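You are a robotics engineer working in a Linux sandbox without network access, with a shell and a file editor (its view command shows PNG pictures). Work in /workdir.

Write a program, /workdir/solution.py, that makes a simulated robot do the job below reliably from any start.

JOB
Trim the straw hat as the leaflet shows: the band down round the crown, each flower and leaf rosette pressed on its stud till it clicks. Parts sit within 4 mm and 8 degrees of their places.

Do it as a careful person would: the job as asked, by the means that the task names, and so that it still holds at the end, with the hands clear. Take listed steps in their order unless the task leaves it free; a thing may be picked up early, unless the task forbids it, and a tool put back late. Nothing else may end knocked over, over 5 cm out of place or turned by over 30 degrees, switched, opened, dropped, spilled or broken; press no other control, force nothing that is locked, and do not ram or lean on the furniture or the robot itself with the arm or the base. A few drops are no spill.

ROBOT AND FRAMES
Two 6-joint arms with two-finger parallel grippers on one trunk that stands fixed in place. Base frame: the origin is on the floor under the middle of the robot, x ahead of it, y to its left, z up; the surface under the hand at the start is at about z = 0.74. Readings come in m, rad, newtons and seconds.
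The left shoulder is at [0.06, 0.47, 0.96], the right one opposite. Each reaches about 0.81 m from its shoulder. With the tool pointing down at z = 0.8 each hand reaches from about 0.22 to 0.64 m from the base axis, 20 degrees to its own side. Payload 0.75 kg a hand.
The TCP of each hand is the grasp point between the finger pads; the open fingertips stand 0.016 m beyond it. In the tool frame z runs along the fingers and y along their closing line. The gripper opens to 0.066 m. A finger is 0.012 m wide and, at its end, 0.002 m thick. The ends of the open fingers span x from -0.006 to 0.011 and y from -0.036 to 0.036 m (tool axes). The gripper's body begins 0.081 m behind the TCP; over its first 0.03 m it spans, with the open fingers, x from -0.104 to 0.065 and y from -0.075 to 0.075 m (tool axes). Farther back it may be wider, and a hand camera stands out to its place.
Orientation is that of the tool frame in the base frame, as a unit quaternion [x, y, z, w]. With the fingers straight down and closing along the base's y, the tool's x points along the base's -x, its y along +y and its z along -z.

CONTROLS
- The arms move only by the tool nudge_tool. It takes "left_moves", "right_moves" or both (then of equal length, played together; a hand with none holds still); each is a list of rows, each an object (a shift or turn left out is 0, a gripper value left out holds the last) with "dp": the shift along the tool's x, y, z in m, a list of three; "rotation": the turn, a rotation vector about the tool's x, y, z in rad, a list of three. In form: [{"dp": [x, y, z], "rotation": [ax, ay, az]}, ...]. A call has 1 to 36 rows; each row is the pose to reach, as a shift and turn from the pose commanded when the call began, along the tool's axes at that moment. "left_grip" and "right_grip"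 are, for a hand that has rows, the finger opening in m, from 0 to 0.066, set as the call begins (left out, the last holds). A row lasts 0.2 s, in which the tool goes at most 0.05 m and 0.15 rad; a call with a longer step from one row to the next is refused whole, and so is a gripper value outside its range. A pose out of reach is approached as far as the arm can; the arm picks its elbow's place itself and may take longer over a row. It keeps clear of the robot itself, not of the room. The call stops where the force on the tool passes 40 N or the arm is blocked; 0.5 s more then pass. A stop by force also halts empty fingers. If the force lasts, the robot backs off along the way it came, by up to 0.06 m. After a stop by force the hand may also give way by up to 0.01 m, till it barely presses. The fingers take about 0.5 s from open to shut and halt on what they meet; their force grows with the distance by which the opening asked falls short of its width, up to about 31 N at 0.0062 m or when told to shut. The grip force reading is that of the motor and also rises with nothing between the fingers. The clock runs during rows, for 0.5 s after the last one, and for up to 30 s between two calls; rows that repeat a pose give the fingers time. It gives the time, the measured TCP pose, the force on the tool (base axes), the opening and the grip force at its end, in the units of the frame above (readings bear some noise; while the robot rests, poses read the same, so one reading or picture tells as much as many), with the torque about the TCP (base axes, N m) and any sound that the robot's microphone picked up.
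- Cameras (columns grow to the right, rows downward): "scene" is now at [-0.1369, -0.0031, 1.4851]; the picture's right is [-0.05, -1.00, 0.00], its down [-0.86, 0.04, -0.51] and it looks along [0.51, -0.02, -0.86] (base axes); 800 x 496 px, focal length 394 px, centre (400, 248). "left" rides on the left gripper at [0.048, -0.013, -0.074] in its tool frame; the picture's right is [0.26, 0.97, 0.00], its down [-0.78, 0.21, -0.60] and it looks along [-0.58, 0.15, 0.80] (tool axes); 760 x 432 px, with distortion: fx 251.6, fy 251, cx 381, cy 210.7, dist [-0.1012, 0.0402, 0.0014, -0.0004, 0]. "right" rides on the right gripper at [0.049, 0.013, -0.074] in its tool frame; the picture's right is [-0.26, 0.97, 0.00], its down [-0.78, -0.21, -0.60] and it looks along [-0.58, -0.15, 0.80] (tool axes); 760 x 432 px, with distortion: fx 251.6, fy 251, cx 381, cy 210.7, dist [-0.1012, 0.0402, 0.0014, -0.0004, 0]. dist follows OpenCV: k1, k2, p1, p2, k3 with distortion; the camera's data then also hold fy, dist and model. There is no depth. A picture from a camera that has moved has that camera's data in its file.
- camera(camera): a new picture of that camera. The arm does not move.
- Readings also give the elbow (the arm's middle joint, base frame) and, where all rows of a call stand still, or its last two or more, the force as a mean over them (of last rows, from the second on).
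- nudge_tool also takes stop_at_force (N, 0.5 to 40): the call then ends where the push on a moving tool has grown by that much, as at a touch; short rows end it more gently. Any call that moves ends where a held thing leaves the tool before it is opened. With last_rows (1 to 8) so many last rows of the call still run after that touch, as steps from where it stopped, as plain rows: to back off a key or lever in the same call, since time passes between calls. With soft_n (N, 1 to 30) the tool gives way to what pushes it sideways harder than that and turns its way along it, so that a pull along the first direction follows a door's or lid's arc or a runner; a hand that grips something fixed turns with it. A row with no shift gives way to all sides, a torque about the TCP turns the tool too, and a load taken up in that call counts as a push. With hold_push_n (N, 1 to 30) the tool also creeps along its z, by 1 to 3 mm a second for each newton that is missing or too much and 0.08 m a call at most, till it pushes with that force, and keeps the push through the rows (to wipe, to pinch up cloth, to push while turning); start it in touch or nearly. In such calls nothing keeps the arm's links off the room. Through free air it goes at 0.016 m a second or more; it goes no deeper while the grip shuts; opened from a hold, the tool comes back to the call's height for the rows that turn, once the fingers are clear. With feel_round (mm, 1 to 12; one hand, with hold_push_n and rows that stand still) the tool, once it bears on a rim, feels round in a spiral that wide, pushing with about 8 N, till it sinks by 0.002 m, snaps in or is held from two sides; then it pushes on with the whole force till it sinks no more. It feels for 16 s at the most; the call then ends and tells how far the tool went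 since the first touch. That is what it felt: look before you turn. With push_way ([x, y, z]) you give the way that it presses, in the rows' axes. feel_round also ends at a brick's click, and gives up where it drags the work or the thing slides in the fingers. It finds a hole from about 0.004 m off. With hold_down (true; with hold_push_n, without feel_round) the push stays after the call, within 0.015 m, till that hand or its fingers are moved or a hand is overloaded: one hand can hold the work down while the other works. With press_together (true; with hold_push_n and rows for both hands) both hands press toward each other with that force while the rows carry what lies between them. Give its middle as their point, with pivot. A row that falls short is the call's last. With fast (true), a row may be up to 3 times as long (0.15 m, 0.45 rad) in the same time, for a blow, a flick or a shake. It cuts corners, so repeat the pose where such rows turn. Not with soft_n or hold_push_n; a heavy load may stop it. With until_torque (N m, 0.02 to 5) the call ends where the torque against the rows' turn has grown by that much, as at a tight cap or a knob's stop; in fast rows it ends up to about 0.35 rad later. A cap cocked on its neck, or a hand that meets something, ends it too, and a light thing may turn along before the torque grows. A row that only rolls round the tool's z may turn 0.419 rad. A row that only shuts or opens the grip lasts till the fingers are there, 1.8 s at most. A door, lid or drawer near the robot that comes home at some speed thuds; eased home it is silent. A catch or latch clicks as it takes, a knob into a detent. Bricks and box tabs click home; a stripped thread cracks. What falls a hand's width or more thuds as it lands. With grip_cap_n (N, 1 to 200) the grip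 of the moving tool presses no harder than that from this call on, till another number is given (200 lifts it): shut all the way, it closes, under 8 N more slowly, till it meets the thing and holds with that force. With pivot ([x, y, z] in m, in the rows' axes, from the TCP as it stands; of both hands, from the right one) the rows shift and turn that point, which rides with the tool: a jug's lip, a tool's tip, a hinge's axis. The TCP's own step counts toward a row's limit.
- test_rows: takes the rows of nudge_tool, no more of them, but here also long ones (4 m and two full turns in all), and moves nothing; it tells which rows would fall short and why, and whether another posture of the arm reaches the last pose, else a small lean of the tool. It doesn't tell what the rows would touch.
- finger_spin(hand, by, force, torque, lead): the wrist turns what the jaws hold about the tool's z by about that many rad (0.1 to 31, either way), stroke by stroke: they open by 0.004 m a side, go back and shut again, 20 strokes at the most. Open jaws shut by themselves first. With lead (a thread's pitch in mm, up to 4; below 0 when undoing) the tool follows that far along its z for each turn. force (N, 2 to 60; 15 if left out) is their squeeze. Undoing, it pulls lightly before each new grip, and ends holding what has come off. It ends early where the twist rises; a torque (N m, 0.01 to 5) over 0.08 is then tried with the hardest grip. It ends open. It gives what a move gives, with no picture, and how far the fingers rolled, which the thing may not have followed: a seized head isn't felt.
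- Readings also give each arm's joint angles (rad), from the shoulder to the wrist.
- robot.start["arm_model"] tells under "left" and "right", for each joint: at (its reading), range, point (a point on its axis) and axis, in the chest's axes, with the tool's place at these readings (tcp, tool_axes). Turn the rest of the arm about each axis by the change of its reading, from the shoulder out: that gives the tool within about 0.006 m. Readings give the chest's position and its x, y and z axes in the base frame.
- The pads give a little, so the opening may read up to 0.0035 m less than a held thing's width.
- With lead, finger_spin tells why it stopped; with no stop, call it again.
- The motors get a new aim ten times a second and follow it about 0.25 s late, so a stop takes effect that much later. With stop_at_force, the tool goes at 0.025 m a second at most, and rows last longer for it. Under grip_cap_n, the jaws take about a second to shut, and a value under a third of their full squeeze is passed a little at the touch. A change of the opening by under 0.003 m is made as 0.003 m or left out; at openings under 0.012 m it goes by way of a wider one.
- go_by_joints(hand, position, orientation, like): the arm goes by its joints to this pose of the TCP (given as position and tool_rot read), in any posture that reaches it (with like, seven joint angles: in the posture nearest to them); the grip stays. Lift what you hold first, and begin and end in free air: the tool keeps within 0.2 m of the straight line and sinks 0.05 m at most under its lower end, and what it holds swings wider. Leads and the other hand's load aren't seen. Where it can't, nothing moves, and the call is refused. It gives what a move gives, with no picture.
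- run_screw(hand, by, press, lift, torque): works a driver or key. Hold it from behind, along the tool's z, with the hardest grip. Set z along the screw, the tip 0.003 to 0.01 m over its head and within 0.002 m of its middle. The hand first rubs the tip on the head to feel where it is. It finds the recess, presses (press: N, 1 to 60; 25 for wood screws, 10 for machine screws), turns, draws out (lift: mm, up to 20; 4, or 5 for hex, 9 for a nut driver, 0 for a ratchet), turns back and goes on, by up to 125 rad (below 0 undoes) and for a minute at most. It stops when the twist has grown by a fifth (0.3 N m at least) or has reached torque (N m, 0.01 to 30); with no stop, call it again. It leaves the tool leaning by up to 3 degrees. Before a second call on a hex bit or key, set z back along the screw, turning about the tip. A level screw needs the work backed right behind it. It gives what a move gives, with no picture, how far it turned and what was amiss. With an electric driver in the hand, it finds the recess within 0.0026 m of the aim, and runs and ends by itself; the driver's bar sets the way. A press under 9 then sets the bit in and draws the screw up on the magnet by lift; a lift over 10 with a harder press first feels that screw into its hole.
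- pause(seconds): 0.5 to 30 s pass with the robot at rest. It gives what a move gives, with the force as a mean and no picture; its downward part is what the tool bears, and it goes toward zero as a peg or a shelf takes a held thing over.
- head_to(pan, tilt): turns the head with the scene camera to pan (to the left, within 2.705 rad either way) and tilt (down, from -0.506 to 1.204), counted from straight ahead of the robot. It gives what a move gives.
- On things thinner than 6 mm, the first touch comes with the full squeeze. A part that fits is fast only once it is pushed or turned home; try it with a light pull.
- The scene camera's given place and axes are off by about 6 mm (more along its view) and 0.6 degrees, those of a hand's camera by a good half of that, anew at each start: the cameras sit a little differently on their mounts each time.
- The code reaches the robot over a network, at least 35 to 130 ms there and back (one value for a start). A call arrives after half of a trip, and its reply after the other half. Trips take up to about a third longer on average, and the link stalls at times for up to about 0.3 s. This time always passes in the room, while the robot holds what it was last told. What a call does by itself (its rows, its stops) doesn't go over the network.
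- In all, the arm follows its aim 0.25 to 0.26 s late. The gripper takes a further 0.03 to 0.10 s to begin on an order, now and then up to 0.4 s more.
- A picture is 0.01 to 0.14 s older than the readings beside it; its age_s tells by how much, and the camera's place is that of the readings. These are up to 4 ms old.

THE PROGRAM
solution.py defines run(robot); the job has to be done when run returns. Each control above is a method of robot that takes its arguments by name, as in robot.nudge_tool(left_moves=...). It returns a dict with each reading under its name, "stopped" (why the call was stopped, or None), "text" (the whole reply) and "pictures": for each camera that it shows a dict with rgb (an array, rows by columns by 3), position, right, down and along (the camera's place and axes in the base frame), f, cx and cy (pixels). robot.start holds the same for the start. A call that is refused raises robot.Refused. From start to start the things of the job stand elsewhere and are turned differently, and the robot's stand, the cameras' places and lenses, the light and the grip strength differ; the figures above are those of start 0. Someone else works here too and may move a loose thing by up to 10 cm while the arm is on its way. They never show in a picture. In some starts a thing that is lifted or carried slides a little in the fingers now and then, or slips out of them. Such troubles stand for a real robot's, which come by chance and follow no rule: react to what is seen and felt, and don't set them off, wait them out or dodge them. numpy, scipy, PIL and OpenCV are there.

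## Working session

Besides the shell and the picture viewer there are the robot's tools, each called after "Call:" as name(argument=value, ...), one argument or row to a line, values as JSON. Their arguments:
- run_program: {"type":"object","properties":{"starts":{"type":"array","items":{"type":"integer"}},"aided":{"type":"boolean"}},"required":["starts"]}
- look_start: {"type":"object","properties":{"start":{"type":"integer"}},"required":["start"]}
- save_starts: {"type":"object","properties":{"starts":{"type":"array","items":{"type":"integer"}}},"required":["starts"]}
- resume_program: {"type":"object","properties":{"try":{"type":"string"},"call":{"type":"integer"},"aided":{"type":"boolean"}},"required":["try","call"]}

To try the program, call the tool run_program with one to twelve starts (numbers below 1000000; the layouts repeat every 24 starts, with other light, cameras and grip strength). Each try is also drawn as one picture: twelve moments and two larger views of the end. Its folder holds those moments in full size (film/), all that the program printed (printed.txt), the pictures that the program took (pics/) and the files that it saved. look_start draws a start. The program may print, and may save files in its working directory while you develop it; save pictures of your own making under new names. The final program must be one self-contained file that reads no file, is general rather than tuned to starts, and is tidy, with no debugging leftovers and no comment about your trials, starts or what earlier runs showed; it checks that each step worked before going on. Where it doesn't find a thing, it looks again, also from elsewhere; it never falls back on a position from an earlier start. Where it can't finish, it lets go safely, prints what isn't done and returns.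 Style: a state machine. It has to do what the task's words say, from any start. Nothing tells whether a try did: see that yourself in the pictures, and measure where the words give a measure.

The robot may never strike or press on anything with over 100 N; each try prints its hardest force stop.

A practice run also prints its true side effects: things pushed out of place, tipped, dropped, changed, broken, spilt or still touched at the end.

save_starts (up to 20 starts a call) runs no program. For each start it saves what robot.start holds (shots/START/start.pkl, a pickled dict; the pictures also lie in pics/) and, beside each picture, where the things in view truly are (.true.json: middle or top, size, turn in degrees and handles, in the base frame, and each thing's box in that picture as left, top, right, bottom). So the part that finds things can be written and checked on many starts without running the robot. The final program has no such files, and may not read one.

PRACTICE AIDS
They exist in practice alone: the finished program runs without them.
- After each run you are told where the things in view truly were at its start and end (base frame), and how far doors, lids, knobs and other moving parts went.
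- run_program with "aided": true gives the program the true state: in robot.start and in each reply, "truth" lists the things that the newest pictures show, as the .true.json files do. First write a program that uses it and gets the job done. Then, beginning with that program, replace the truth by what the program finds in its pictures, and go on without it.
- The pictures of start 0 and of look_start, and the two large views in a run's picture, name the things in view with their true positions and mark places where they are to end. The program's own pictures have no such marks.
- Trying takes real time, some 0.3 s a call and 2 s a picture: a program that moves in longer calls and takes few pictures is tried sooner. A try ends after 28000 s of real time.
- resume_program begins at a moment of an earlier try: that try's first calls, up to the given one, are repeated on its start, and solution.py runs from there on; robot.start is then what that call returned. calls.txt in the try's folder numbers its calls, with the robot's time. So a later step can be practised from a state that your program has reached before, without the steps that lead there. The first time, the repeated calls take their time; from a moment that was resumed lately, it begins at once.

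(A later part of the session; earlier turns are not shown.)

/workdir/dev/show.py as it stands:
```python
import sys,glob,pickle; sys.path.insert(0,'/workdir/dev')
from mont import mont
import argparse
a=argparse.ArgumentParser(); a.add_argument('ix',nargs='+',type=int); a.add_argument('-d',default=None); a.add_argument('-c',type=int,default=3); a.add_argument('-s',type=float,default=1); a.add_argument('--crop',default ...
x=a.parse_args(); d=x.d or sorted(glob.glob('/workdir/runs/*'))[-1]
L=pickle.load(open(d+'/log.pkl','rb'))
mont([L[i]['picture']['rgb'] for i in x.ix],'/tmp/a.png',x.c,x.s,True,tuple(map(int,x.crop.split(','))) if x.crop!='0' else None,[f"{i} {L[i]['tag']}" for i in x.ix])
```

```bash
cd /workdir; cat $(ls -d runs/* | tail -1)/out.txt | cut -c1-170
```

```text
mount True
mount True
hatfit [-8.48  7.66  0.25] [-2.03 -1.73 -3.97] [3, 4]
hatfit [-0.46  2.33  0.58] [0.44 0.05 0.33] [1, 2, 3]
hatfit [0.17 0.29 0.01] [0.01 0.19 0.02] [1, 2]
hatfit [0.98 0.83 1.55] [-0.14  0.45 -0.24] [-1, 0, 1]
hatfit [-0.22 -0.55 -0.25] [ 0.16 -0.06  0.16] [0, 1, 2]
hatfit [-0.28  0.05 -0.18] [-0.01 -0.02  0.08] [3, 4]
[ 0.76 -0.87 -0.29 -3.5  -1.13  6.  ] [-8.1   6.78 -0.89 -0.05  0.38 -0.08]
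[[ 0.07  0.18  0.15 -0.06  0.   -0.01]
 [ 0.23 -0.18  0.32  0.06 -0.01  0.07]
 [-0.35 -0.11 -0.66  0.02 -0.11  0.01]
 [ 0.24  0.29  0.11 -0.07  0.12 -0.14]
 [-0.07 -0.38 -0.16  0.08 -0.06  0.08]
 [-0.13  0.05 -0.07 -0.01 -0.02  0.06]]
===== leaf rosette {'name': 'leaf rosette', 'centre': [0.297, -0.388, 0.752], 'size': [0.042, 0.044, 0.024], 'yaw': -118.0, 'tilt': 0, 'foot_top_z': [0.74, 0.763]} (0, 0)
  pic 0 hover centre [ 297. -388.  752.] rel [  0.45   1.52 -36.7 ] tilt 0 yaw -118.0 [0.74, 0.763] hat [0.415, -0.028] -94.0
settle 0
t=40 down [-0.3  1.3 -1.3] z [ 9.8 21.4] F [-1.1  0.6  1.2] gap 0.0601 0.0   
  pic 1 down centre [ 297. -388.  752.] rel [ 0.91  1.02 -8.84] tilt 0 yaw -118.0 [0.74, 0.763] hat [0.415, -0.028] -94.0
t=42 grip [ 0.7  0.3 -1.3] z [ 9.7 21.1] F [-1.6 -0.4  0.9] gap 0.0403 33.1   
  pic 2 grip centre [ 301. -389.  752.] rel [ 4.15  0.68 -8.58] tilt 1 yaw -116.0 [0.74, 0.764] hat [0.415, -0.028] -94.0
t=45 lift [  0.1   0.4 100.3] z [10.1 21.2] F [-0.1 -0.2 -2.3] gap 0.0403 33.6   
  pic 3 lift centre [ 300. -389.  854.] rel [ 4.06  0.68 -8.08] tilt 0 yaw -116.0 [0.842, 0.866] hat [0.415, -0.028] -94.0
foot [ 6.11 -3.34 19.28]
settle 1
hatfit [-0.55 -0.86 -1.08] [ 0.   -0.03  0.09] [-1, 0, 1, 2]
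stud [1.14 0.87 0.  ]
  pic 4 over centre [295. -19. 788.] rel [ 1.89 -1.1  -9.42] tilt 0 yaw -163.0 [0.776, 0.8] hat [0.415, -0.028] -94.0
    0 [ 0.6 -1.4 18.6] [-0.7 -2.4  1. ] 0
    1 [-0.4 -1.5 15.5] [-1.3 -1.8  1.9] 0
    2 [-1.  -0.7 13.3] [-1.1 -2.9  1.1] 0
    3 [ 0.8  0.4 13.8] [ 0.  -0.2  1.7] 0
    4 [ 0.1  0.7 13.2] [-0.4  0.   0.8] 0
    5 [ 0.1  2.5 12.6] [-0.9  1.2  1.3] 0
    6 [ 0.8  0.8 12.3] [1.2 1.4 1.2] 0
    7 [-0.3  0.  13. ] [ 0.7  2.5 -2.3] 0
    8 [ 0.2  0.4 12.3] [-0.2 -1.3  4. ] 0
    9 [ 0.6  0.7 12.3] [-1.5 -1.7  6.7] 0
  pic 5 in centre [296. -17. 763.] rel [ 2.61 -1.44 -9.3 ] tilt 0 yaw -161.0 [0.751, 0.775] hat [0.415, -0.028] -94.0
   push [ 0.6  1.2 12.2] [-3.1 -3.6 10.6] 0.0403 []
  pic 6 pushed centre [296. -16. 763.] rel [ 2.54 -0.66 -9.09] tilt 0 yaw -161.0 [0.751, 0.775] hat [0.415, -0.028] -94.0
t=67 relax [ 0.1  1.9 12.3] z [22.2  8.2] F [ 0.8  1.8 -0.6] gap 0.0403 32.9   
  pic 7 away centre [309.  -7. 759.] rel [ 15.88   9.84 -80.06] tilt 62 yaw -134.0 [0.735, 0.783] hat [0.415, -0.028] -94.0
===== blue anemone {'name': 'blue anemone', 'centre': [0.388, -0.429, 0.751], 'size': [0.039, 0.039, 0.022], 'yaw': -165.0, 'tilt': 0, 'foot_top_z': [0.74, 0.762]} (0.002
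  pic 8 hover centre [ 388. -429.  751.] rel [  2.01   0.97 -41.4 ] tilt 0 yaw -165.0 [0.74, 0.762] hat [0.415, -0.028] -94.0
settle -1
t=88 down [-1.2 -1.7 17.4] z [22.8  2.5] F [-1.6 -0.1 -0.6] gap 0.0605 0.1   
  pic 9 down centre [ 388. -429.  751.] rel [  3.07   2.06 -28.45] tilt 0 yaw -165.0 [0.74, 0.762] hat [0.415, -0.028] -94.0
t=92 grip [-0.5 -2.2 17.6] z [22.9  2.5] F [-0.3 -0.1  0. ] gap 0.0 2.3   
  pic 10 grip centre [ 416. -425.  751.] rel [ 30.22   6.69 -28.56] tilt 0 yaw 180.0 [0.74, 0.762] hat [0.415, -0.028] -94.0
t=95 lift [ -4.2  -1.5 118.8] z [20.2  2.3] F [-0.6  0.5 -3. ] gap 0.0 2.8   
  pic 11 lift centre [ 416. -425.  751.] rel [  34.22    5.82 -129.89] tilt 0 yaw 180.0 [0.74, 0.762] hat [0.415, -0.028] -94.0
foot [ 17.61   1.98 144.01]
settle -1
hatfit [-1.02 -0.34 -0.43] [ 0.17 -0.23  0.02] []
stud [-0.26 -0.54  0.  ]
  pic 12 over centre [ 416. -425.  751.] rel [ 154.79 -320.37 -173.85] tilt 0 yaw 180.0 [0.74, 0.762] hat [0.415, -0.028] -94.0
    0 [-12.9  -7.3  31.3] [-0.3  0.8  1.3] 0
    1 [-7.9 -0.2 44.6] [-1.3 -2.2  0.5] 0
    2 [-10.7  -0.5  54.7] [-1.7 -1.5 -0.9] 0
    3 [-11.1  -0.8  65.6] [-2.1 -1.7 -0.8] 0
    4 [-10.6  -0.4  77.1] [-2.7 -2.2 -0.4] 0
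    5 [-8.7 -0.9 88.1] [-0.7 -3.2 -0.8] 0
    6 [-7.7 -0.3 99.1] [-2.1 -3.7 -0.1] 0
    7 [ -6.3  -2.7 111.1] [-1.3 -3.1 -1.4] 0
    8 [ -6.1  -1.7 123.8] [-1.3 -3.4 -1.3] 0
    9 [ -4.8  -0.6 138. ] [-2.6 -3.5 -2.3] 0
    10 [ -3.6  -0.3 152.8] [-2.3 -3.6 -1.3] 0
    11 [ -4.5   1.7 171.1] [-1.9 -3.4 -1.6] 0
    12 [ -2.4   2.4 189.8] [-2.1 -3.3 -2. ] 0
    13 [ -6.2  -6.2 208.2] [-2.6 -3.3 -1.6] 0
    14 [ -0.5   4.4 229.6] [-2.1 -3.8 -3.2] 0
    15 [ -1.6   1.3 248.3] [-2.9 -4.7 -3.8] 0
    16 [ -2.    1.9 259.8] [-2.5 -2.1 -3. ] 0
    17 [ -2.1   2.  259.9] [-2.3 -3.2 -1.8] 0
    18 [ -2.1   1.7 257.7] [1.  2.2 2.5] 0
    19 [ -3.3   1.  256.1] [-2.  -2.3 -1.2] 0
    20 [ -1.1   4.1 252.6] [-0.8 -2.1 -1.8] 0
    21 [ -0.6   3.2 245.9] [ 0.2  0.4 -0.7] 0
    22 [ -2.9   0.2 236.6] [2.1 3.6 2.1] 0
    23 [ -1.4   2.8 228. ] [2.6 3.2 2. ] 0
    24 [ -7.3  -5.2 216.4] [-2.1 -3.9 -4.2] 0
    25 [ -5.8  -3.3 205.8] [3.5 4.7 2.5] 0
    26 [ -6.4  -4.2 191.8] [3.3 4.7 2.7] 0
    27 [ -5.5  -4.3 182.8] [1.3 0.3 0.5] 0
    28 [ -5.6  -3.6 176. ] [1.2 1.2 2.1] 0
    29 [ -5.5  -3.7 167.3] [-1.7 -4.  -1.6] 0
  pic 13 in centre [ 416. -425.  751.] rel [  86.94 -366.61 -291.76] tilt 0 yaw 180.0 [0.74, 0.762] hat [0.415, -0.028] -94.0
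   push [ -4.9  -2.8 157.9] [-0.1 -0.3  0.7] 0.0 []
   push [ -6.2  -4.7 153.1] [-3.7 -5.2 -3.2] 0.0 []
   push [ -5.4  -3.7 150. ] [1.7 2.3 1.6] 0.0 []
   push [ -5.1  -3.3 148.2] [-0.6  0.   1.6] 0.0 []
   push [ -4.8  -5.  144.6] [-1.9 -2.5 -0.7] 0.0 []
   push [ -5.   -4.5 141.4] [ 0.  -0.4  0.4] 0.0 []
   push [ -4.4  -3.7 139.1] [0.3 1.  1.1] 0.0 []
   push [ -6.1  -5.8 134.7] [-3.6 -3.9 -1.3] 0.0 []
   push [ -5.4  -5.  133.4] [-1.  -0.4  0.9] 0.0 []
   push [ -4.6  -6.2 129. ] [-0.9 -2.   0.5] 0.0 []
   push [ -5.2  -6.6 124.6] [0.8 1.2 1.6] 0.0 []
   push [ -6.5  -7.4 119.4] [-3.4 -5.1 -1.2] 0.0 []
  pic 14 pushed centre [ 416. -425.  751.] rel [  83.9  -371.1  -246.25] tilt 0 yaw 180.0 [0.74, 0.762] hat [0.415, -0.028] -94.0
t=158 relax [ 54.7  47.7 115.6] z [-7.6 -9.8] F [2.2 3.7 1.5] gap 0.0 3.3   
  pic 15 away centre [ 416. -425.  751.] rel [ 152.57 -320.56 -202.45] tilt 0 yaw 180.0 [0.74, 0.762] hat [0.415, -0.028] -94.0
===== white blossom {'name': 'white blossom', 'centre': [0.607, -0.301, 0.751], 'size': [0.039, 0.039, 0.022], 'yaw': -121.0, 'tilt': 0, 'foot_top_z': [0.74, 0.762]} (0, 
  pic 16 hover centre [ 607. -301.  751.] rel [ 14.16  -6.74 -28.18] tilt 0 yaw -121.0 [0.74, 0.762] hat [0.415, -0.028] -94.0
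settle 6
t=177 down [-0.6 -0.1 -1.8] z [22.2  7.2] F [ 3.7  1.1 -1.2] gap 0.0594 0.1   
  pic 17 down centre [ 607. -301.  751.] rel [ 2.46  0.88 -8.95] tilt 0 yaw -121.0 [0.74, 0.762] hat [0.415, -0.028] -94.0
t=179 grip [-0.6 -0.2 -1.4] z [22.2  7.2] F [3.1 0.2 0.3] gap 0.0342 33.2   
  pic 18 grip centre [ 607. -301.  752.] rel [ 2.44  0.98 -8.37] tilt 0 yaw -121.0 [0.74, 0.763] hat [0.415, -0.028] -94.0
t=183 lift [-3.1  1.9 95. ] z [21.7  7.4] F [ 0.6  0.3 -2.3] gap 0.0342 33.3   
  pic 19 lift centre [ 604. -299.  848.] rel [ 2.    0.91 -8.78] tilt 0 yaw -121.0 [0.837, 0.86] hat [0.415, -0.028] -94.0
foot [ 5.9   0.02 19.01]
settle -1
hatfit [ 0.32 -0.36 -0.2 ] [ 0.01 -0.01  0.09] [0, 1, 2, 3, 4]
stud [-0.14  0.33  0.  ]
  pic 20 over centre [ 345. -129.  787.] rel [ 1.54 -0.69 -8.33] tilt 0 yaw -82.0 [0.775, 0.798] hat [0.415, -0.028] -94.0
    0 [-4.   3.7 20.8] [-0.7  0.1  1.1] 0
    1 [-7.1  0.9 16.9] [1.  0.3 1.2] 0
    2 [-5.1  3.1 13.8] [-0.7  0.1  1.3] 0
    3 [-2.9  2.3 12.1] [-0.1 -0.3  1. ] 0
    4 [-2.8  3.5 12.2] [ 1.4  1.5 -1.2] 0
    5 [-2.6  2.5 11.8] [ 1.9  2.2 -2.6] 0
    6 [-2.4  2.6 12. ] [ 2.3  2.3 -2.3] 0
    7 [-3.3  3.1 11.7] [ 1.9  2.4 -2.7] 0
    8 [-3.4  2.6 11.5] [ 2.5  2.4 -2.9] 0
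    9 [-2.9  1.6 11.2] [ 2.2  1.7 -2.4] 0
       [-1.7  3.7 11.4] [-1.5 -1.   4.8]
       [-1.2  4.3 11.4] [-2.4 -2.5  8. ]
    10 [-1.2  4.3 11.4] [-2.4 -2.5  8. ] 0
  pic 21 in centre [ 344. -125.  763.] rel [ 1.69  0.19 -7.99] tilt 6 yaw -72.0 [0.749, 0.776] hat [0.415, -0.028] -94.0
   push [-0.9  4.5 11.3] [-0.5 -1.3  9.9] 0.0342 []
  pic 22 pushed centre [ 344. -125.  762.] rel [ 1.58  0.03 -8.87] tilt 6 yaw -72.0 [0.749, 0.776] hat [0.415, -0.028] -94.0
t=214 relax [-4.2  5.6 11.6] z [13.5 24.1] F [ 0.4  0.  -0.3] gap 0.0342 33.2   
  pic 23 away centre [ 347. -106.  757.] rel [  5.24  20.32 -84.32] tilt 64 yaw -26.0 [0.727, 0.787] hat [0.415, -0.027] -94.0
===== red hat rose {'name': 'red hat rose', 'centre': [0.314, -0.249, 0.758], 'size': [0.046, 0.046, 0.036], 'yaw': 70.0, 'tilt': 0, 'foot_top_z': [0.74, 0.776]} (-0.002,
  pic 24 hover centre [ 314. -249.  758.] rel [  2.51   0.91 -33.  ] tilt 0 yaw 70.0 [0.74, 0.776] hat [0.415, -0.027] -94.0
settle 3
t=228 down [ 0.2  1.  -0.2] z [ 1.3 23.6] F [ 1.9  1.4 -2.6] gap 0.0601 0.1   
  pic 25 down centre [ 314. -249.  758.] rel [-0.13  1.21 -3.35] tilt 0 yaw 70.0 [0.74, 0.776] hat [0.415, -0.027] -94.0
t=231 grip [0.7 0.3 0.3] z [ 1.4 23.5] F [ 1.3  0.6 -0.1] gap 0.04 18.8   
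  pic 26 grip centre [ 316. -250.  758.] rel [ 1.42  0.93 -3.96] tilt 0 yaw 69.0 [0.74, 0.777] hat [0.415, -0.027] -94.0
t=234 lift [ -0.3  -0.  101.2] z [ 1.2 23.9] F [ 0.3  0.1 -1.8] gap 0.04 18.8   
  pic 27 lift centre [ 315. -250.  860.] rel [ 1.37  1.34 -3.3 ] tilt 1 yaw 70.0 [0.841, 0.879] hat [0.415, -0.027] -94.0
foot [ 7.58 -1.33 19.95]
settle 2
hatfit [-0.42  0.06 -0.3 ] [0.03 0.06 0.05] [1, 2, 3, 4]
stud [0.62 0.16 0.  ]
  pic 28 over centre [ 406. -145.  791.] rel [ 0.66  2.2  -3.58] tilt 1 yaw 69.0 [0.772, 0.809] hat [0.415, -0.027] -94.0
    0 [-1.7  3.2 19.5] [0.5 0.4 1.4] 0
    1 [ 0.   1.5 17.3] [1.1 0.5 1.5] 0
    2 [ 0.3  0.6 15.5] [-0.1 -1.   0.4] 0
    3 [ 0.2  1.1 15.5] [1.7 0.7 1.3] 0
    4 [-1.2  2.1 15.9] [0.2 1.  0.4] 0
    5 [ 0.9  0.6 15.8] [ 1.4  0.9 -2.5] 0
    6 [ 0.3  1.2 15.6] [0.4 0.5 0.7] 0
    7 [-0.6  0.9 15. ] [-0.3  0.4 -1. ] 0
    8 [ 0.4  1.5 15.3] [-0.8 -0.2  2.1] 0
    9 [-0.1  1.1 14.9] [ 2.   1.2 -1. ] 0
    10 [-0.3  1.5 15.1] [ 0.2 -0.9  1. ] 0
    11 [ 0.1  1.5 14.7] [ 2.1  2.5 -0.4] 0
    12 [ 0.2  1.3 14.8] [ 1.3  2.2 -0.8] 0
    13 [-0.1  1.3 14.7] [1.6 1.  0. ] 0
    14 [-0.2  1.2 14.6] [ 0.9  1.3 -1.2] 0
    15 [-0.3  1.2 14.6] [ 0.2 -0.5 -0.7] 0
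    16 [-0.2  1.2 14.4] [0.7 0.1 0.3] 0
    17 [-0.4  1.1 14.5] [ 0.1 -0.1  0.4] 0
    18 [ 0.4  1.2 14.5] [1.  0.5 1.1] 0
    19 [-1.5  1.4 14.4] [ 1.3  0.8 -0.2] 0
    20 [-0.1  1.9 14.5] [ 1.8  0.4 -0.3] 0
    21 [-0.8  2.  14.3] [ 3.   1.4 -1.8] 0
    22 [-0.4  1.8 14.2] [ 1.9  2.2 -1.7] 0
    23 [-0.1  1.7 14.4] [ 1.8  0.8 -0.6] 0
    24 [-0.2  2.3 14.5] [ 2.2  2.2 -0.4] 0
    25 [ 0.2  1.8 14.6] [ 2.7  1.9 -1. ] 0
    26 [-0.9  2.  14.1] [ 1.2  0.6 -1.3] 0
    27 [ 0.2  1.3 14.7] [ 3.4  2.  -1.1] 0
    28 [-0.8  1.9 14.7] [ 0.7 -0.1 -1.1] 0
    29 [-0.9  0.8 13.5] [ 3.1  1.4 -2.2] 0
  pic 29 in centre [ 405. -148.  771.] rel [ 1.26  3.   -2.92] tilt 6 yaw 77.0 [0.749, 0.792] hat [0.415, -0.027] -94.0
   push [-1.7  1.1 11.6] [0.6 1.  4.6] 0.04 []
   push [-1.2  1.  11.2] [1.6 1.3 8.2] 0.04 []
   push [-0.6  0.8 10.7] [2.3 0.9 8.4] 0.04 []
   push [-0.6  0.8 10.7] [ 3.4  0.5 11.6] 0.04 []
  pic 30 pushed centre [ 404. -149.  768.] rel [ 0.03  2.71 -3.59] tilt 6 yaw 77.0 [0.747, 0.79] hat [0.415, -0.028] -94.0
t=280 relax [-1.8 -0.3 10.8] z [ 1.9 28.6] F [ 2.4  0.5 -0.3] gap 0.04 18.2   
  pic 31 away centre [ 408. -148.  763.] rel [  2.02   1.59 -77.82] tilt 0 yaw 76.0 [0.745, 0.781] hat [0.415, -0.028] -94.0
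===== white blossom {'name': 'white blossom', 'centre': [0.468, -0.274, 0.751], 'size': [0.039, 0.039, 0.022], 'yaw': -28.0, 'tilt': 0, 'foot_top_z': [0.74, 0.762]} (0.00
  pic 32 hover centre [ 468. -274.  751.] rel [  3.84  -0.3  -37.42] tilt 0 yaw -28.0 [0.74, 0.762] hat [0.415, -0.028] -94.0
settle -1
t=300 down [-0.8  3.5  0.2] z [21. 11.] F [-1.5 -0.3 -0.3] gap 0.0601 0.2   
  pic 33 down centre [ 468. -274.  751.] rel [  2.41  -2.55 -10.8 ] tilt 0 yaw -28.0 [0.74, 0.762] hat [0.415, -0.028] -94.0
t=302 grip [-0.9  3.2  0.2] z [20.8 10.8] F [-0.7 -0.4  0.4] gap 0.0353 33.2   
  pic 34 grip centre [ 467. -272.  752.] rel [  1.51  -0.16 -10.06] tilt 0 yaw -27.0 [0.74, 0.763] hat [0.415, -0.028] -94.0
t=305 lift [ -0.4   0.3 101. ] z [20.9 10.8] F [-0.4  0.  -2.5] gap 0.0353 33.2   
  pic 35 lift centre [ 468. -275.  853.] rel [ 2.29 -0.2  -9.57] tilt 0 yaw -27.0 [0.841, 0.864] hat [0.415, -0.028] -94.0
foot [ 6.6  -1.43 19.57]
settle 1
hatfit [-0.54 -1.15 -0.24] [0.03 0.03 0.05] [4]
stud [0.61 1.27 0.  ]
  pic 36 over centre [ 467. -139.  786.] rel [  0.56  -0.14 -10.09] tilt 1 yaw 63.0 [0.774, 0.797] hat [0.415, -0.028] -94.0
    0 [-1.5  4.  20.4] [-4.7 -3.3  1.8] 0
    1 [-0.9  1.7 18.1] [-0.7 -0.7  0.1] 0
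    2 [ 0.7  1.7 16.8] [-1.1 -0.1  1.1] 0
    3 [-1.6  0.9 14.8] [ 0.4  0.4 -0.1] 0
    4 [-0.7  1.2 14.6] [ 0.6  0.5 -0.7] 0
    5 [ 0.1  1.3 14.7] [ 2.1  0.  -0.9] 0
    6 [-3.   0.5 13.9] [ 0.2 -0.2 -0.9] 0
    7 [-0.7  0.7 13.6] [ 2.2  1.2 -0.9] 0
    8 [-0.2  1.5 13.9] [ 1.   1.1 -0.8] 0
    9 [-1.5  1.2 13.9] [-0.1  0.2 -0.5] 0
    10 [-0.8  1.3 14.1] [ 2.1  1.7 -1.9] 0
    11 [-0.1  1.7 14.2] [ 2.3  1.2 -0.5] 0
    12 [-3.   0.8 14. ] [ 0.1 -0.6 -0.8] 0
    13 [-1.4  1.4 14. ] [ 2.1  2.6 -1.2] 0
    14 [-1.2  1.5 14.3] [ 1.6  1.1 -1.3] 0
    15 [-1.1  1.4 14.4] [ 1.4  0.9 -0.9] 0
    16 [-0.3  1.6 14.7] [ 2.4  0.7 -1.4] 0
    17 [-0.1  1.4 13.9] [ 3.1  1.4 -1.2] 0
    18 [-1.4  0.8 12.4] [ 2.8  2.6 -0.4] 0
    19 [-0.9  1.1 12.5] [ 1.6  1.5 -2.2] 0
    20 [ 0.4  1.6 13. ] [0.8 1.7 0.2] 0
    21 [-0.6  1.6 12.8] [ 2.   2.2 -0.6] 0
    22 [-0.   1.5 11.6] [ 4.1  2.  -0.3] 0
    23 [ 0.3  1.3 14.3] [ 4.9  2.6 -2.2] 0
    24 [-2.5  0.2 12.6] [3.3 1.3 0.3] 0
    25 [-0.7  0.8 12.1] [ 3.1  2.1 -0.3] 0
    26 [ 0.2  1.4 14.6] [ 3.7  2.9 -2.5] 0
    27 [-1.2  0.9 14.2] [ 1.6  1.8 -1.1] 0
    28 [-0.7  1.1 14. ] [3.4 0.7 0.2] 0
    29 [ 0.1  1.5 13.8] [ 2.1  1.5 -1. ] 0
  pic 37 in centre [ 464. -135.  763.] rel [  0.77   0.57 -10.08] tilt 6 yaw 69.0 [0.749, 0.777] hat [0.415, -0.028] -94.0
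   push [-2.3  0.4 12.6] [ 2.   0.8 -0.8] 0.0349 []
   push [-2.7  0.2 12.5] [1.4 0.3 3.3] 0.0349 []
   push [-2.8  0.1 12.4] [0.  0.8 5.9] 0.0349 []
   push [-3.2 -0.1 12.6] [1.2 0.7 6.9] 0.0349 []
   push [-3.3 -0.2 12.5] [ 2.2  1.3 10.8] 0.0349 []
  pic 38 pushed centre [ 463. -135.  762.] rel [  0.73   1.15 -10.72] tilt 6 yaw 69.0 [0.749, 0.776] hat [0.415, -0.028] -94.0
t=353 relax [-5.1  0.3 12.6] z [-9.4 23.5] F [ 2.8  1.1 -0.5] gap 0.0349 33.2   
  pic 39 away centre [ 454. -126.  757.] rel [-12.54   8.06 -85.43] tilt 63 yaw 77.0 [0.734, 0.78] hat [0.415, -0.028] -94.0
===== pink hat rose {'name': 'pink hat rose', 'centre': [0.374, -0.327, 0.756], 'size': [0.04, 0.04, 0.032], 'yaw': 38.0, 'tilt': 0, 'foot_top_z': [0.74, 0.772]} (0, -0.0
  pic 40 hover centre [ 374. -327.  756.] rel [  3.38  -0.37 -34.97] tilt 0 yaw 38.0 [0.74, 0.772] hat [0.415, -0.028] -94.0
settle -1
t=374 down [-7.3 -0.1  2.8] z [19.2  9.7] F [ 0.4 -0.5  0.5] gap 0.0601 0.0   
  pic 41 down centre [ 374. -327.  756.] rel [ 9.13  1.06 -8.31] tilt 0 yaw 38.0 [0.74, 0.772] hat [0.415, -0.028] -94.0
t=377 grip [-7.4 -0.6  2.6] z [19.1  9.5] F [-1.4 -0.9  2.6] gap 0.0364 18.6   
  pic 42 grip centre [ 374. -327.  756.] rel [ 9.42  1.42 -8.39] tilt 0 yaw 38.0 [0.74, 0.773] hat [0.415, -0.028] -94.0
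t=380 lift [ -0.8   0.9 109.5] z [19.1  9.8] F [-0.2 -0.6 -2.9] gap 0.0364 18.6   
  pic 43 lift centre [ 381. -325.  863.] rel [ 9.6   1.72 -8.44] tilt 0 yaw 38.0 [0.847, 0.88] hat [0.415, -0.028] -94.0
foot [ 0.36 -2.88 26.15]
settle -1
hatfit [-1.38 -1.92 -1.01] [ 0.09 -0.46  0.11] [-1, 0, 1]
stud [0.51 1.6  0.  ]
  pic 44 over centre [305.  41. 795.] rel [ 6.83 -4.35 -8.77] tilt 1 yaw 2.0 [0.778, 0.811] hat [0.415, -0.028] -94.0
    0 [-10.6   1.2  25.8] [-0.8  0.5  1.6] 0
    1 [-12.1   1.8  25.3] [0.2 1.8 0.2] 0
    2 [-12.5   1.6  24.5] [ 0.6 -0.1  0. ] 0
    3 [-12.6   2.1  23.5] [ 1.1  3.3 -0.2] 0
    4 [-12.1   0.3  22.7] [-1.2 -2.1 -0.8] 0
    5 [-11.7   1.1  22.1] [0.8 2.2 0.4] 0
    6 [-12.1   1.3  21.6] [1.5 2.  0.1] 0
    7 [-11.9   0.8  21. ] [-1.5 -2.2  0.2] 0
    8 [-12.8   1.6  20.5] [ 0.1 -0.5  0.9] 0
    9 [-12.3   2.3  20.6] [1.4 1.5 0.6] 0
    10 [-11.1   1.   19.3] [ 1.8  2.9 -0.6] 0
    11 [-11.7   0.8  18.8] [-0.5 -2.  -0.3] 0
    12 [-12.3   0.8  18.2] [-1.4 -1.2 -0.1] 0
    13 [-13.2   0.9  17.8] [-0.6 -1.6 -0.1] 0
    14 [-12.8   0.8  16.8] [ 1.1  1.8 -0.1] 0
    15 [-12.9   0.7  15.7] [ 0.8  2.  -0.1] 0
    16 [-12.6   0.6  15. ] [ 0.2  3.9 -1.7] 0
    17 [-12.8   0.3  13.9] [ 0.3 -0.9 -0.9] 0
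    18 [-12.1   0.5  13.7] [ 0.4  3.1 -0.2] 0
    19 [-11.7  -1.   10.9] [ 0.9  3.8 -0.5] 0
    20 [-19.8  -2.3   6.7] [3.  5.6 0.2] 0
  pic 45 in centre [294.  38. 762.] rel [ 5.9  -0.93 -9.8 ] tilt 12 yaw 35.0 [0.74, 0.783] hat [0.415, -0.028] -94.0
   push [-20.   -2.4   6.6] [3.2 4.9 2.6] 0.0364 []
   push [-19.8  -2.7   6.6] [2.9 3.4 5.8] 0.0364 []
   push [-19.9  -2.9   6.5] [3.1 3.8 8.8] 0.0364 []
   push [-20.   -2.8   6.9] [ 2.   5.3 12.3] 0.0364 []
   push [-20.2  -2.9   6.8] [ 2.4  5.8 13.2] 0.0364 []
   push [-20.3  -3.    6.8] [ 2.6  3.9 16.2] 0.0364 []
   push [-25.3  -9.8  -4.7] [ 0.  -0.7 11. ] 0.0328 []
   push [-25.2  -9.8  -4.7] [ 1.1 -0.2 15.7] 0.0328 []
   push [-25.   -9.7  -4.7] [ 0.4 -1.6 17.9] 0.0328 []
   push [-25.   -9.8  -4.8] [ 1.4 -0.1 21.5] 0.0328 []
   push [-24.9  -9.7  -4.8] [ 2.3  4.3 25.1] 0.0328 []
   push [-24.6  -9.7  -4.9] [ 3.8  4.9 29.2] 0.0328 []
  pic 46 pushed centre [289.  35. 761.] rel [5.14 3.04 0.71] tilt 5 yaw 36.0 [0.742, 0.779] hat [0.415, -0.028] -94.0
t=433 relax [-33.2 -10.3   1.3] z [ 9.9 -2.8] F [ 1.4  3.8 -1.8] gap 0.0324 17.7   
  pic 47 away
```

```bash
cd /workdir; cat > /tmp/t.py <<'EOF'
import numpy as np,glob
np.set_printoptions(precision=2,suppress=True,linewidth=200)
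T=np.load(sorted(glob.glob('runs/*'))[-1]+'/trace.npy'); T=T[T[:,0]<0]
for r in T[:75]:
    print('%5.0f'%r[1],' '.join('%7.2f'%v for v in np.degrees(r[2:8])),'|',' '.join('%5.2f'%v for v in np.degrees(r[2:8]-r[8:14]-r[23:29])),'|',' '.join('%5.2f'%v for v in r[14:20]))
EOF
python3 /tmp/t.py; head -c 1500 $(ls -d runs/* | tail -1)/calls.txt
```

```text
    8    3.94  -11.31  114.07    0.02   77.52    3.89 |  0.12  0.66 -0.58 -0.01  0.38  0.14 | -0.01  0.02 -0.72  0.10 -0.39  0.05
   10    3.94  -10.67  118.41    0.05   71.62    3.89 | -0.02 -0.67 -0.25  0.04  0.23 -0.02 | -0.13 -0.26 -0.44 -0.01 -0.01  0.03
   16   30.94   24.81   88.81   12.08   62.74  -74.33 | -0.26 -1.03  0.85 -0.08 -0.22 -0.02 |  0.19  0.15  1.01 -0.05  0.64  0.01
   18   39.77    4.99  132.91   29.62   20.77  -48.57 | -0.27  0.05  0.04  0.00  0.13 -0.25 |  0.08  0.39 -0.45  0.04 -0.21 -0.01
   22   60.04   23.79   96.16    3.37   61.81   34.47 | -0.05 -0.82  0.46 -0.14  0.04 -0.40 |  0.14  0.15  1.22 -0.01  0.69 -0.02
   25   74.20   36.40   80.42  -16.27   64.59   87.72 | -0.10 -0.68  0.27 -0.06 -0.17 -0.12 | -0.49  0.09  1.00 -0.03  0.69 -0.00
   28   59.97   16.29  121.72  -28.09   23.00   46.90 |  0.38  0.59 -0.20 -0.71  0.11  0.97 |  0.25  0.34 -0.92 -0.08 -0.50 -0.04
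   32   23.61   37.21   82.28   29.46   62.48 -104.28 |  0.12 -0.87  0.74  0.17 -0.50  0.25 |  0.35  0.42  1.21 -0.08  0.68  0.04
   34   23.60   33.72   80.71   28.31   67.20 -101.70 |  0.07  0.70  0.71  0.23 -0.46 -0.09 | -0.25  0.69  0.42 -0.18 -0.09 -0.03
   36   -0.75   -9.64  147.30   40.93   39.19 -100.19 |  0.35  0.61 -0.51  0.10 -0.10 -0.17 | -0.11  0.08 -0.63  0.05 -0.31 -0.03
   38   -0.81    7.38  150.71   67.40   26.02 -130.68 |  0.05  0.58 -0.35  2.02 -0.07 -2.26 | -0.45 -0.81 -1.11  0.14 -0.21 -0.02
   40   -0.59   15.02  150.67   83.61   23.61 -148.19 |  0.07 -0.07  0.32  0.58  0.36 -0.59 |  0.29 -0.08  0.39 -0.10  0.31 -0.04
   42   -0.57   15.00  150.40   82.41   23.37 -147.06 |  0.08 -0.09  0.04 -0.62  0.12  0.55 |  0.11  0.09  0.65 -0.17  0.17 -0.06
   45   -0.91  -10.04  147.58   40.95   39.30 -100.21 |  0.10  0.35  0.62  0.55 -0.41 -0.56 | -0.12  0.49  0.50 -0.09 -0.13  0.04
   49   68.16   27.71   93.70  -22.83   47.11   59.94 | -0.01 -0.82  0.64 -0.19 -0.33 -0.16 | -0.18  0.04  1.04  0.02  0.62 -0.06
   52   67.93   35.28   95.69  -27.89   39.04   66.50 |  0.07 -0.63 -0.31  0.09  0.15 -0.17 | -0.02 -0.31  0.04  0.03  0.16  0.01
   53   67.87   34.94   95.43  -27.49   39.50   66.30 | -0.05  0.69  0.43 -0.01  0.12 -0.20 |  0.04  1.80  0.99  0.18  0.05  0.01
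   55   67.73   37.22   95.41  -29.20   37.48   67.90 | -0.10 -0.73  0.43 -0.01  0.16 -0.20 | -0.34  0.02  0.76  0.05  0.53  0.03
   56   67.72   37.57   95.39  -28.91   37.24   68.01 | -0.06 -0.73  0.08  0.10  0.49  0.11 |  0.15 -0.44  0.43  0.02  0.40 -0.05
   57   67.76   37.88   95.29  -28.88   36.99   67.70 |  0.08 -0.56  0.03  0.45  0.50 -0.31 | -0.25  0.04  0.92  0.08  0.56  0.03
   58   67.75   37.92   95.28  -29.71   36.68   67.87 |  0.09 -0.75  0.11 -0.11  0.38  0.17 | -0.09 -0.74 -0.31 -0.06  0.09  0.01
   59   67.73   37.97   95.25  -29.29   36.58   67.63 | -0.09 -0.65 -0.12  0.18 -0.23 -0.25 |  0.18 -0.49 -0.28  0.01 -0.13  0.03
   60   67.72   38.07   95.27  -29.50   35.96   67.60 |  0.04 -0.86  0.04  0.03 -0.13 -0.02 |  0.61 -0.71 -0.56  0.09 -0.17  0.05
   61   67.71   38.08   95.37  -29.89   36.22   67.80 |  0.01 -0.73 -0.07 -0.34 -0.37  0.20 | -0.18 -1.02 -1.09 -0.13 -0.40  0.04
   62   67.73   37.90   95.42  -29.30   36.51   67.27 | -0.06  0.62 -0.10  0.39 -0.06 -0.53 |  0.39  0.63 -0.41 -0.00 -0.51 -0.07
   64   67.74   38.03   95.40  -29.66   36.35   67.58 |  0.08 -0.92  0.07 -0.04  0.21  0.30 | -0.28 -1.72 -0.54 -0.07  0.19  0.06
   64   67.76   38.08   95.35  -29.90   36.31   67.50 |  0.04 -1.04 -0.03 -0.15  0.28 -0.07 |  0.20 -2.80 -0.82 -0.11  0.31  0.00
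   66   67.76   38.09   95.39  -30.02   36.11   67.51 |  0.04 -1.37 -0.17 -0.36  0.04 -0.07 |  0.48 -4.40 -1.04 -0.06  0.45  0.02
   67   67.80   38.09   95.38  -30.01   35.98   67.33 |  0.05 -0.03 -0.10  0.05 -0.05 -0.21 |  0.10 -0.01 -0.55 -0.09 -0.28 -0.03
   69   67.80   38.09   95.39  -29.90   36.14   67.21 |  0.05 -0.03 -0.09  0.16  0.12 -0.33 | -0.12  0.20  0.19 -0.01  0.02 -0.01
   71   67.89   30.17   94.29  -24.24   44.30   61.45 | -0.05  0.77  0.76 -0.09 -0.58  0.06 | -0.65  0.97  0.57 -0.07  0.07  0.01
   72   67.91   27.30   93.44  -22.78   47.80   59.02 | -0.05  0.79  0.92 -0.53 -0.66  0.63 | -0.02  0.74  0.38  0.03 -0.06 -0.02
   76    4.50   -2.19  138.82    6.81   21.19  -10.89 |  0.28 -0.28  0.31 -0.19  0.12  0.40 |  0.18 -0.28  0.33  0.01  0.29 -0.02
   78    4.32   11.21  141.81   25.57    4.50  -29.83 | -0.11 -0.61 -0.20  2.59  0.01 -2.46 | -0.31 -0.13 -0.10  0.02 -0.05  0.03
   79    4.49   13.27  141.87   38.28    2.78  -43.19 | -0.10 -5.44  0.66 -126.14 -2.39 125.75 |  0.06 -0.26  0.05 -0.01  0.09 -0.01
   80    4.47   13.28  141.88   40.83    2.66  -45.57 | -0.02 -5.42  0.68 -123.59 -2.50 123.38 | -0.33 -0.33 -0.15  0.01 -0.14  0.02
   82    4.50   13.82  141.90   41.19    2.53  -45.38 |  0.02 -5.55  0.84 -124.25 -3.42 124.25 | -0.08  0.35  1.27  0.01  0.42  0.03
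   82    4.50   13.91  141.69   40.79    2.54  -44.98 |  0.00 -5.46  0.78 -124.65 -3.42 124.65 |  0.28  0.25  1.03  0.02  0.43  0.03
   84    4.45   13.98  141.73   42.88    2.42  -47.12 | -0.05 -5.40  0.15 -122.56 -3.52 122.51 | -0.05 -0.03  0.08 -0.04  0.02 -0.04
   85    4.47   13.99  141.59   41.91    2.54  -46.15 |  0.02 -5.39  0.70 -123.54 -3.41 123.48 | -0.26 -0.11  0.88 -0.00  0.20  0.02
   86    4.41   13.99  141.59   43.09    2.53  -47.49 | -0.06 -5.39  0.10 -122.35 -3.42 122.14 |  0.03  0.25  0.05 -0.00  0.04 -0.00
   87    4.42   14.03  141.72   44.11    2.52  -48.48 |  0.01 -5.35  0.24 -121.34 -3.43 121.15 |  0.06  0.11 -0.32 -0.05 -0.07 -0.05
   88    4.37   14.03  141.72   43.53    2.50  -47.68 | -0.06 -5.35  0.80 -121.91 -3.44 121.95 | -0.00  0.56  0.93  0.04  0.35  0.05
   92    4.28   14.06  141.67   46.30    2.41  -50.47 | -0.14 -5.32  0.75 -119.14 -3.53 119.16 | -0.01  0.07  0.16  0.01  0.08  0.01
   95    4.36   -5.00  135.91    5.32   29.79   -9.29 | -0.05 -2.16 -2.13 -1.73  7.87  1.63 |  0.15  0.91  0.98  0.05  0.20  0.02
   99   64.28    2.53  101.86  -11.53   61.56   38.91 | -1.47 -1.17 -3.83  4.39  5.29 -4.35 | -0.52  0.40  1.00 -0.07  0.45  0.04
  102   64.91    6.22  110.95  -14.53   49.28   43.75 | -0.77 -2.88 -2.82  5.36  5.24 -5.40 | -0.13 -0.60 -0.27 -0.04  0.12  0.03
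  103   64.91    6.25  110.96  -14.53   49.26   43.75 | -0.77 -2.84 -2.80  5.36  5.22 -5.39 |  0.16 -0.22 -0.05  0.10  0.11  0.02
  104   64.92    6.31  111.35  -14.66   48.82   43.95 | -1.07 -2.78 -3.10  6.16  5.54 -5.88 | -0.56 -0.58 -0.62 -0.21 -0.05  0.02
  105   65.30    6.35  111.51  -14.88   48.60   44.20 | -1.00 -2.75 -2.94  5.93  5.32 -5.63 |  0.00 -0.70 -0.69 -0.01 -0.13  0.03
  106   65.30    6.36  111.53  -14.89   48.58   44.20 | -1.07 -2.73 -2.93  5.93  5.31 -5.63 |  0.05 -0.31 -0.51  0.02 -0.14  0.02
  107   65.30    6.34  111.59  -14.89   48.55   44.21 | -1.07 -2.75 -2.86  5.93  5.27 -5.63 |  0.16  0.08 -0.20  0.10 -0.11  0.03
  108   65.31    6.38  111.58  -14.92   48.54   44.16 | -1.06 -2.71 -2.87  5.89  5.27 -5.68 |  0.26 -0.53 -0.59  0.09 -0.14  0.06
  109   65.30    6.40  111.59  -14.88   48.56   44.16 | -1.07 -2.69 -2.86  5.94  5.28 -5.68 | -0.11 -0.06 -0.10 -0.02  0.02  0.01
  110   65.30    6.42  111.60  -14.90   48.59   44.16 | -1.07 -2.67 -2.85  5.92  5.31 -5.67 | -0.19 -0.33 -0.41 -0.06 -0.08  0.00
  113   64.97    7.63  112.92  -16.18   46.02   45.60 | -0.59 -3.13 -2.57  5.78  5.29 -5.60 |  0.27 -0.46 -0.51  0.04 -0.10 -0.01
  114   64.10    7.68  109.78  -13.97   48.42   40.91 | -0.62 -2.15 -2.38  5.15  5.25 -4.69 |  0.05 -0.15  0.63  0.01  0.41 -0.05
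  115   63.72    7.69  107.01  -11.67   52.11   36.76 | -0.60 -1.91 -2.66  4.57  5.30 -4.16 |  0.30  0.35  0.87  0.20  0.34  0.01
  116   63.47    7.70  104.41  -10.43   55.42   33.41 | -0.42 -1.97 -2.43  3.82  5.14 -3.35 |  0.40  0.33  0.96  0.21  0.45  0.00
  117   63.27    7.87  101.57   -9.50   58.77   30.50 | -0.49 -1.78 -2.69  3.45  5.23 -2.91 |  0.55  0.12  0.99  0.25  0.54 -0.03
  118   62.71    8.18   98.67   -8.47   62.00   27.30 | -0.88 -1.62 -2.80  3.44  5.02 -3.20 | -0.41  0.19  1.02 -0.08  0.53 -0.01
  119   62.24    8.95   95.12   -7.39   65.69   24.52 | -0.87 -1.11 -3.50  3.13  5.42 -2.78 | -0.00 -0.13  1.08  0.01  0.74 -0.03
  120   61.51    9.64   91.50   -6.32   69.77   21.76 | -1.16 -0.99 -3.64  2.99  5.66 -2.76 | -0.20  0.39  1.20 -0.08  0.60 -0.02
  121   60.89   10.42   87.71   -5.09   73.51   19.31 | -1.11 -0.74 -3.74  2.79  5.51 -2.45 | -0.30  0.34  1.22 -0.11  0.69  0.01
  122   60.33   11.40   83.42   -4.18   77.52   17.38 | -1.06 -0.32 -4.30  2.48  5.65 -1.93 |  0.18  0.65  1.60  0.12  0.80 -0.00
  123   59.61   12.58   78.73   -3.16   81.88   15.56 | -1.24  0.23 -4.80  2.48  5.76 -1.83 |  0.05  0.19  1.23  0.01  0.81 -0.02
  124   59.09   13.58   73.68   -2.04   86.38   14.20 | -1.05  0.50 -5.19  2.46  5.77 -1.36 | -0.07  0.28  1.15 -0.02  0.73 -0.01
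  126   58.42   15.61   67.00   -1.30   91.90   12.91 | -1.16  1.65 -6.88  2.30  6.62 -1.29 |  0.01  0.37  1.16 -0.01  0.71 -0.00
  126   57.73   18.25   59.27   -0.56   99.76   11.90 | -1.22  2.27 -8.01  2.11  6.86 -1.02 |  0.17  0.08  0.95  0.04  0.75  0.02
  128   56.98   22.13   48.97    0.59  105.55   10.97 | -1.30  3.48 -10.17  2.35  7.86 -0.92 | -0.12  0.76  1.33 -0.13  0.84 -0.03
  129   56.03   28.22   34.91    1.72  115.67   10.69 | -1.49  5.71 -14.44  2.46 10.11 -0.28 | -0.13  0.77  1.34 -0.05  1.07  0.06
  129   55.49   36.02   18.11    2.56  125.55   10.74 | -1.08  7.42 -17.04  2.09 10.27  0.05 |  0.45  0.72  0.70  0.13  0.52 -0.02
  130   55.47   36.07   17.99    2.63  125.61   10.76 | -0.52 -0.33 -0.38  1.45  0.40  0.01 |  0.04 -0.01  0.41  0.01  0.66  0.03
  131   55.47   35.99   18.68    2.60  125.31   10.74 | -0.50 -0.56  0.42  1.37  0.02 -0.02 |  0.17 -0.65 -0.58  0.05 -0.39  0.01
  132   55.33   37.22   16.69    2.95  126.62   10.71 | -0.65  0.59 -2.24  1.73  1.47 -0.02 |  0.16 -0.09  0.26  0.03  0.50  0.02
1 4.4 s nudge_tool
2 5.4 s go_by_joints
3 6.4 s nudge_tool
4 6.5 s camera
5 8.5 s nudge_tool
6 9.4 s go_by_joints
7 10.5 s nudge_tool
8 10.6 s camera
9 15.6 s nudge_tool
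10 15.7 s camera
11 18.4 s nudge_tool
12 18.6 s camera
13 21.7 s nudge_tool
14 21.9 s camera
15 24.6 s nudge_tool
16 24.8 s camera
17 27.7 s nudge_tool
18 27.8 s camera
19 32.0 s nudge_tool
20 32.1 s camera
21 33.5 s nudge_tool
22 36.5 s nudge_tool
23 37.9 s nudge_tool
24 38.1 s camera
25 39.7 s nudge_tool
26 39.9 s camera
27 41.9 s nudge_tool
28 42.1 s camera
29 45.3 s nudge_tool
30 45.5 s camera
31 49.3 s nudge_tool
32 52.0 s nudge_tool
33 53.0 s nudge_tool
34 53.2 s camera
35 53.4 s camera
36 55.2 s nudge_tool
37 56.3 s nudge_tool
38 57.3 s nudge_tool
39 58.3 s nudge_tool
40 59.4 s nudge_tool
41 60.4 s nudge_tool
42 61.4 s nudge_tool
43 62.5 s nudge_tool
44 63.5 s nudge_tool
45 64.5 s nudge_tool
46 64.7 s camera
47 65.7 s nudge_tool
48 65.9 s camera
49 67.2 s nudge_tool
50 68.6 s nudge_tool
51 70.9 s nudge_tool
52 71.0 s camera
53 72.3 s nudge_tool
54 76.5 s nudge_tool
55 78.1 s nudge_tool
56 78.2 s camera
57 79.4 s nudge_tool
58 80.5 s nudge_tool
59 81.5 s nudge_tool
60 82.5 s nudge_tool
61 83.6 s nudge_tool
62 84.6 s nudge_tool
63 85.6 s nudge_tool
64 86.7 s nudge_tool
65 87.7 s nudge_tool
66 87.8 s camera
67 91.5 s nudge_tool
68 91.6 s camera
69 94.8 s nudge_tool
70 94.9 s camera
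71 98.8 s nudge_tool
72 101.8 s nudge_tool
73 102.8 s nudge_tool
74 103.9 s nudge_tool
75 104.9 s nudge_tool
76 106.0 s nudge
```

```bash
cd /workdir; python3 dev/show.py 4 5 6 20 21 28 29 30 36 37 44 31 -c 4 -s 2.3 --crop 300,110,470,290
```

```text
(no output)
```

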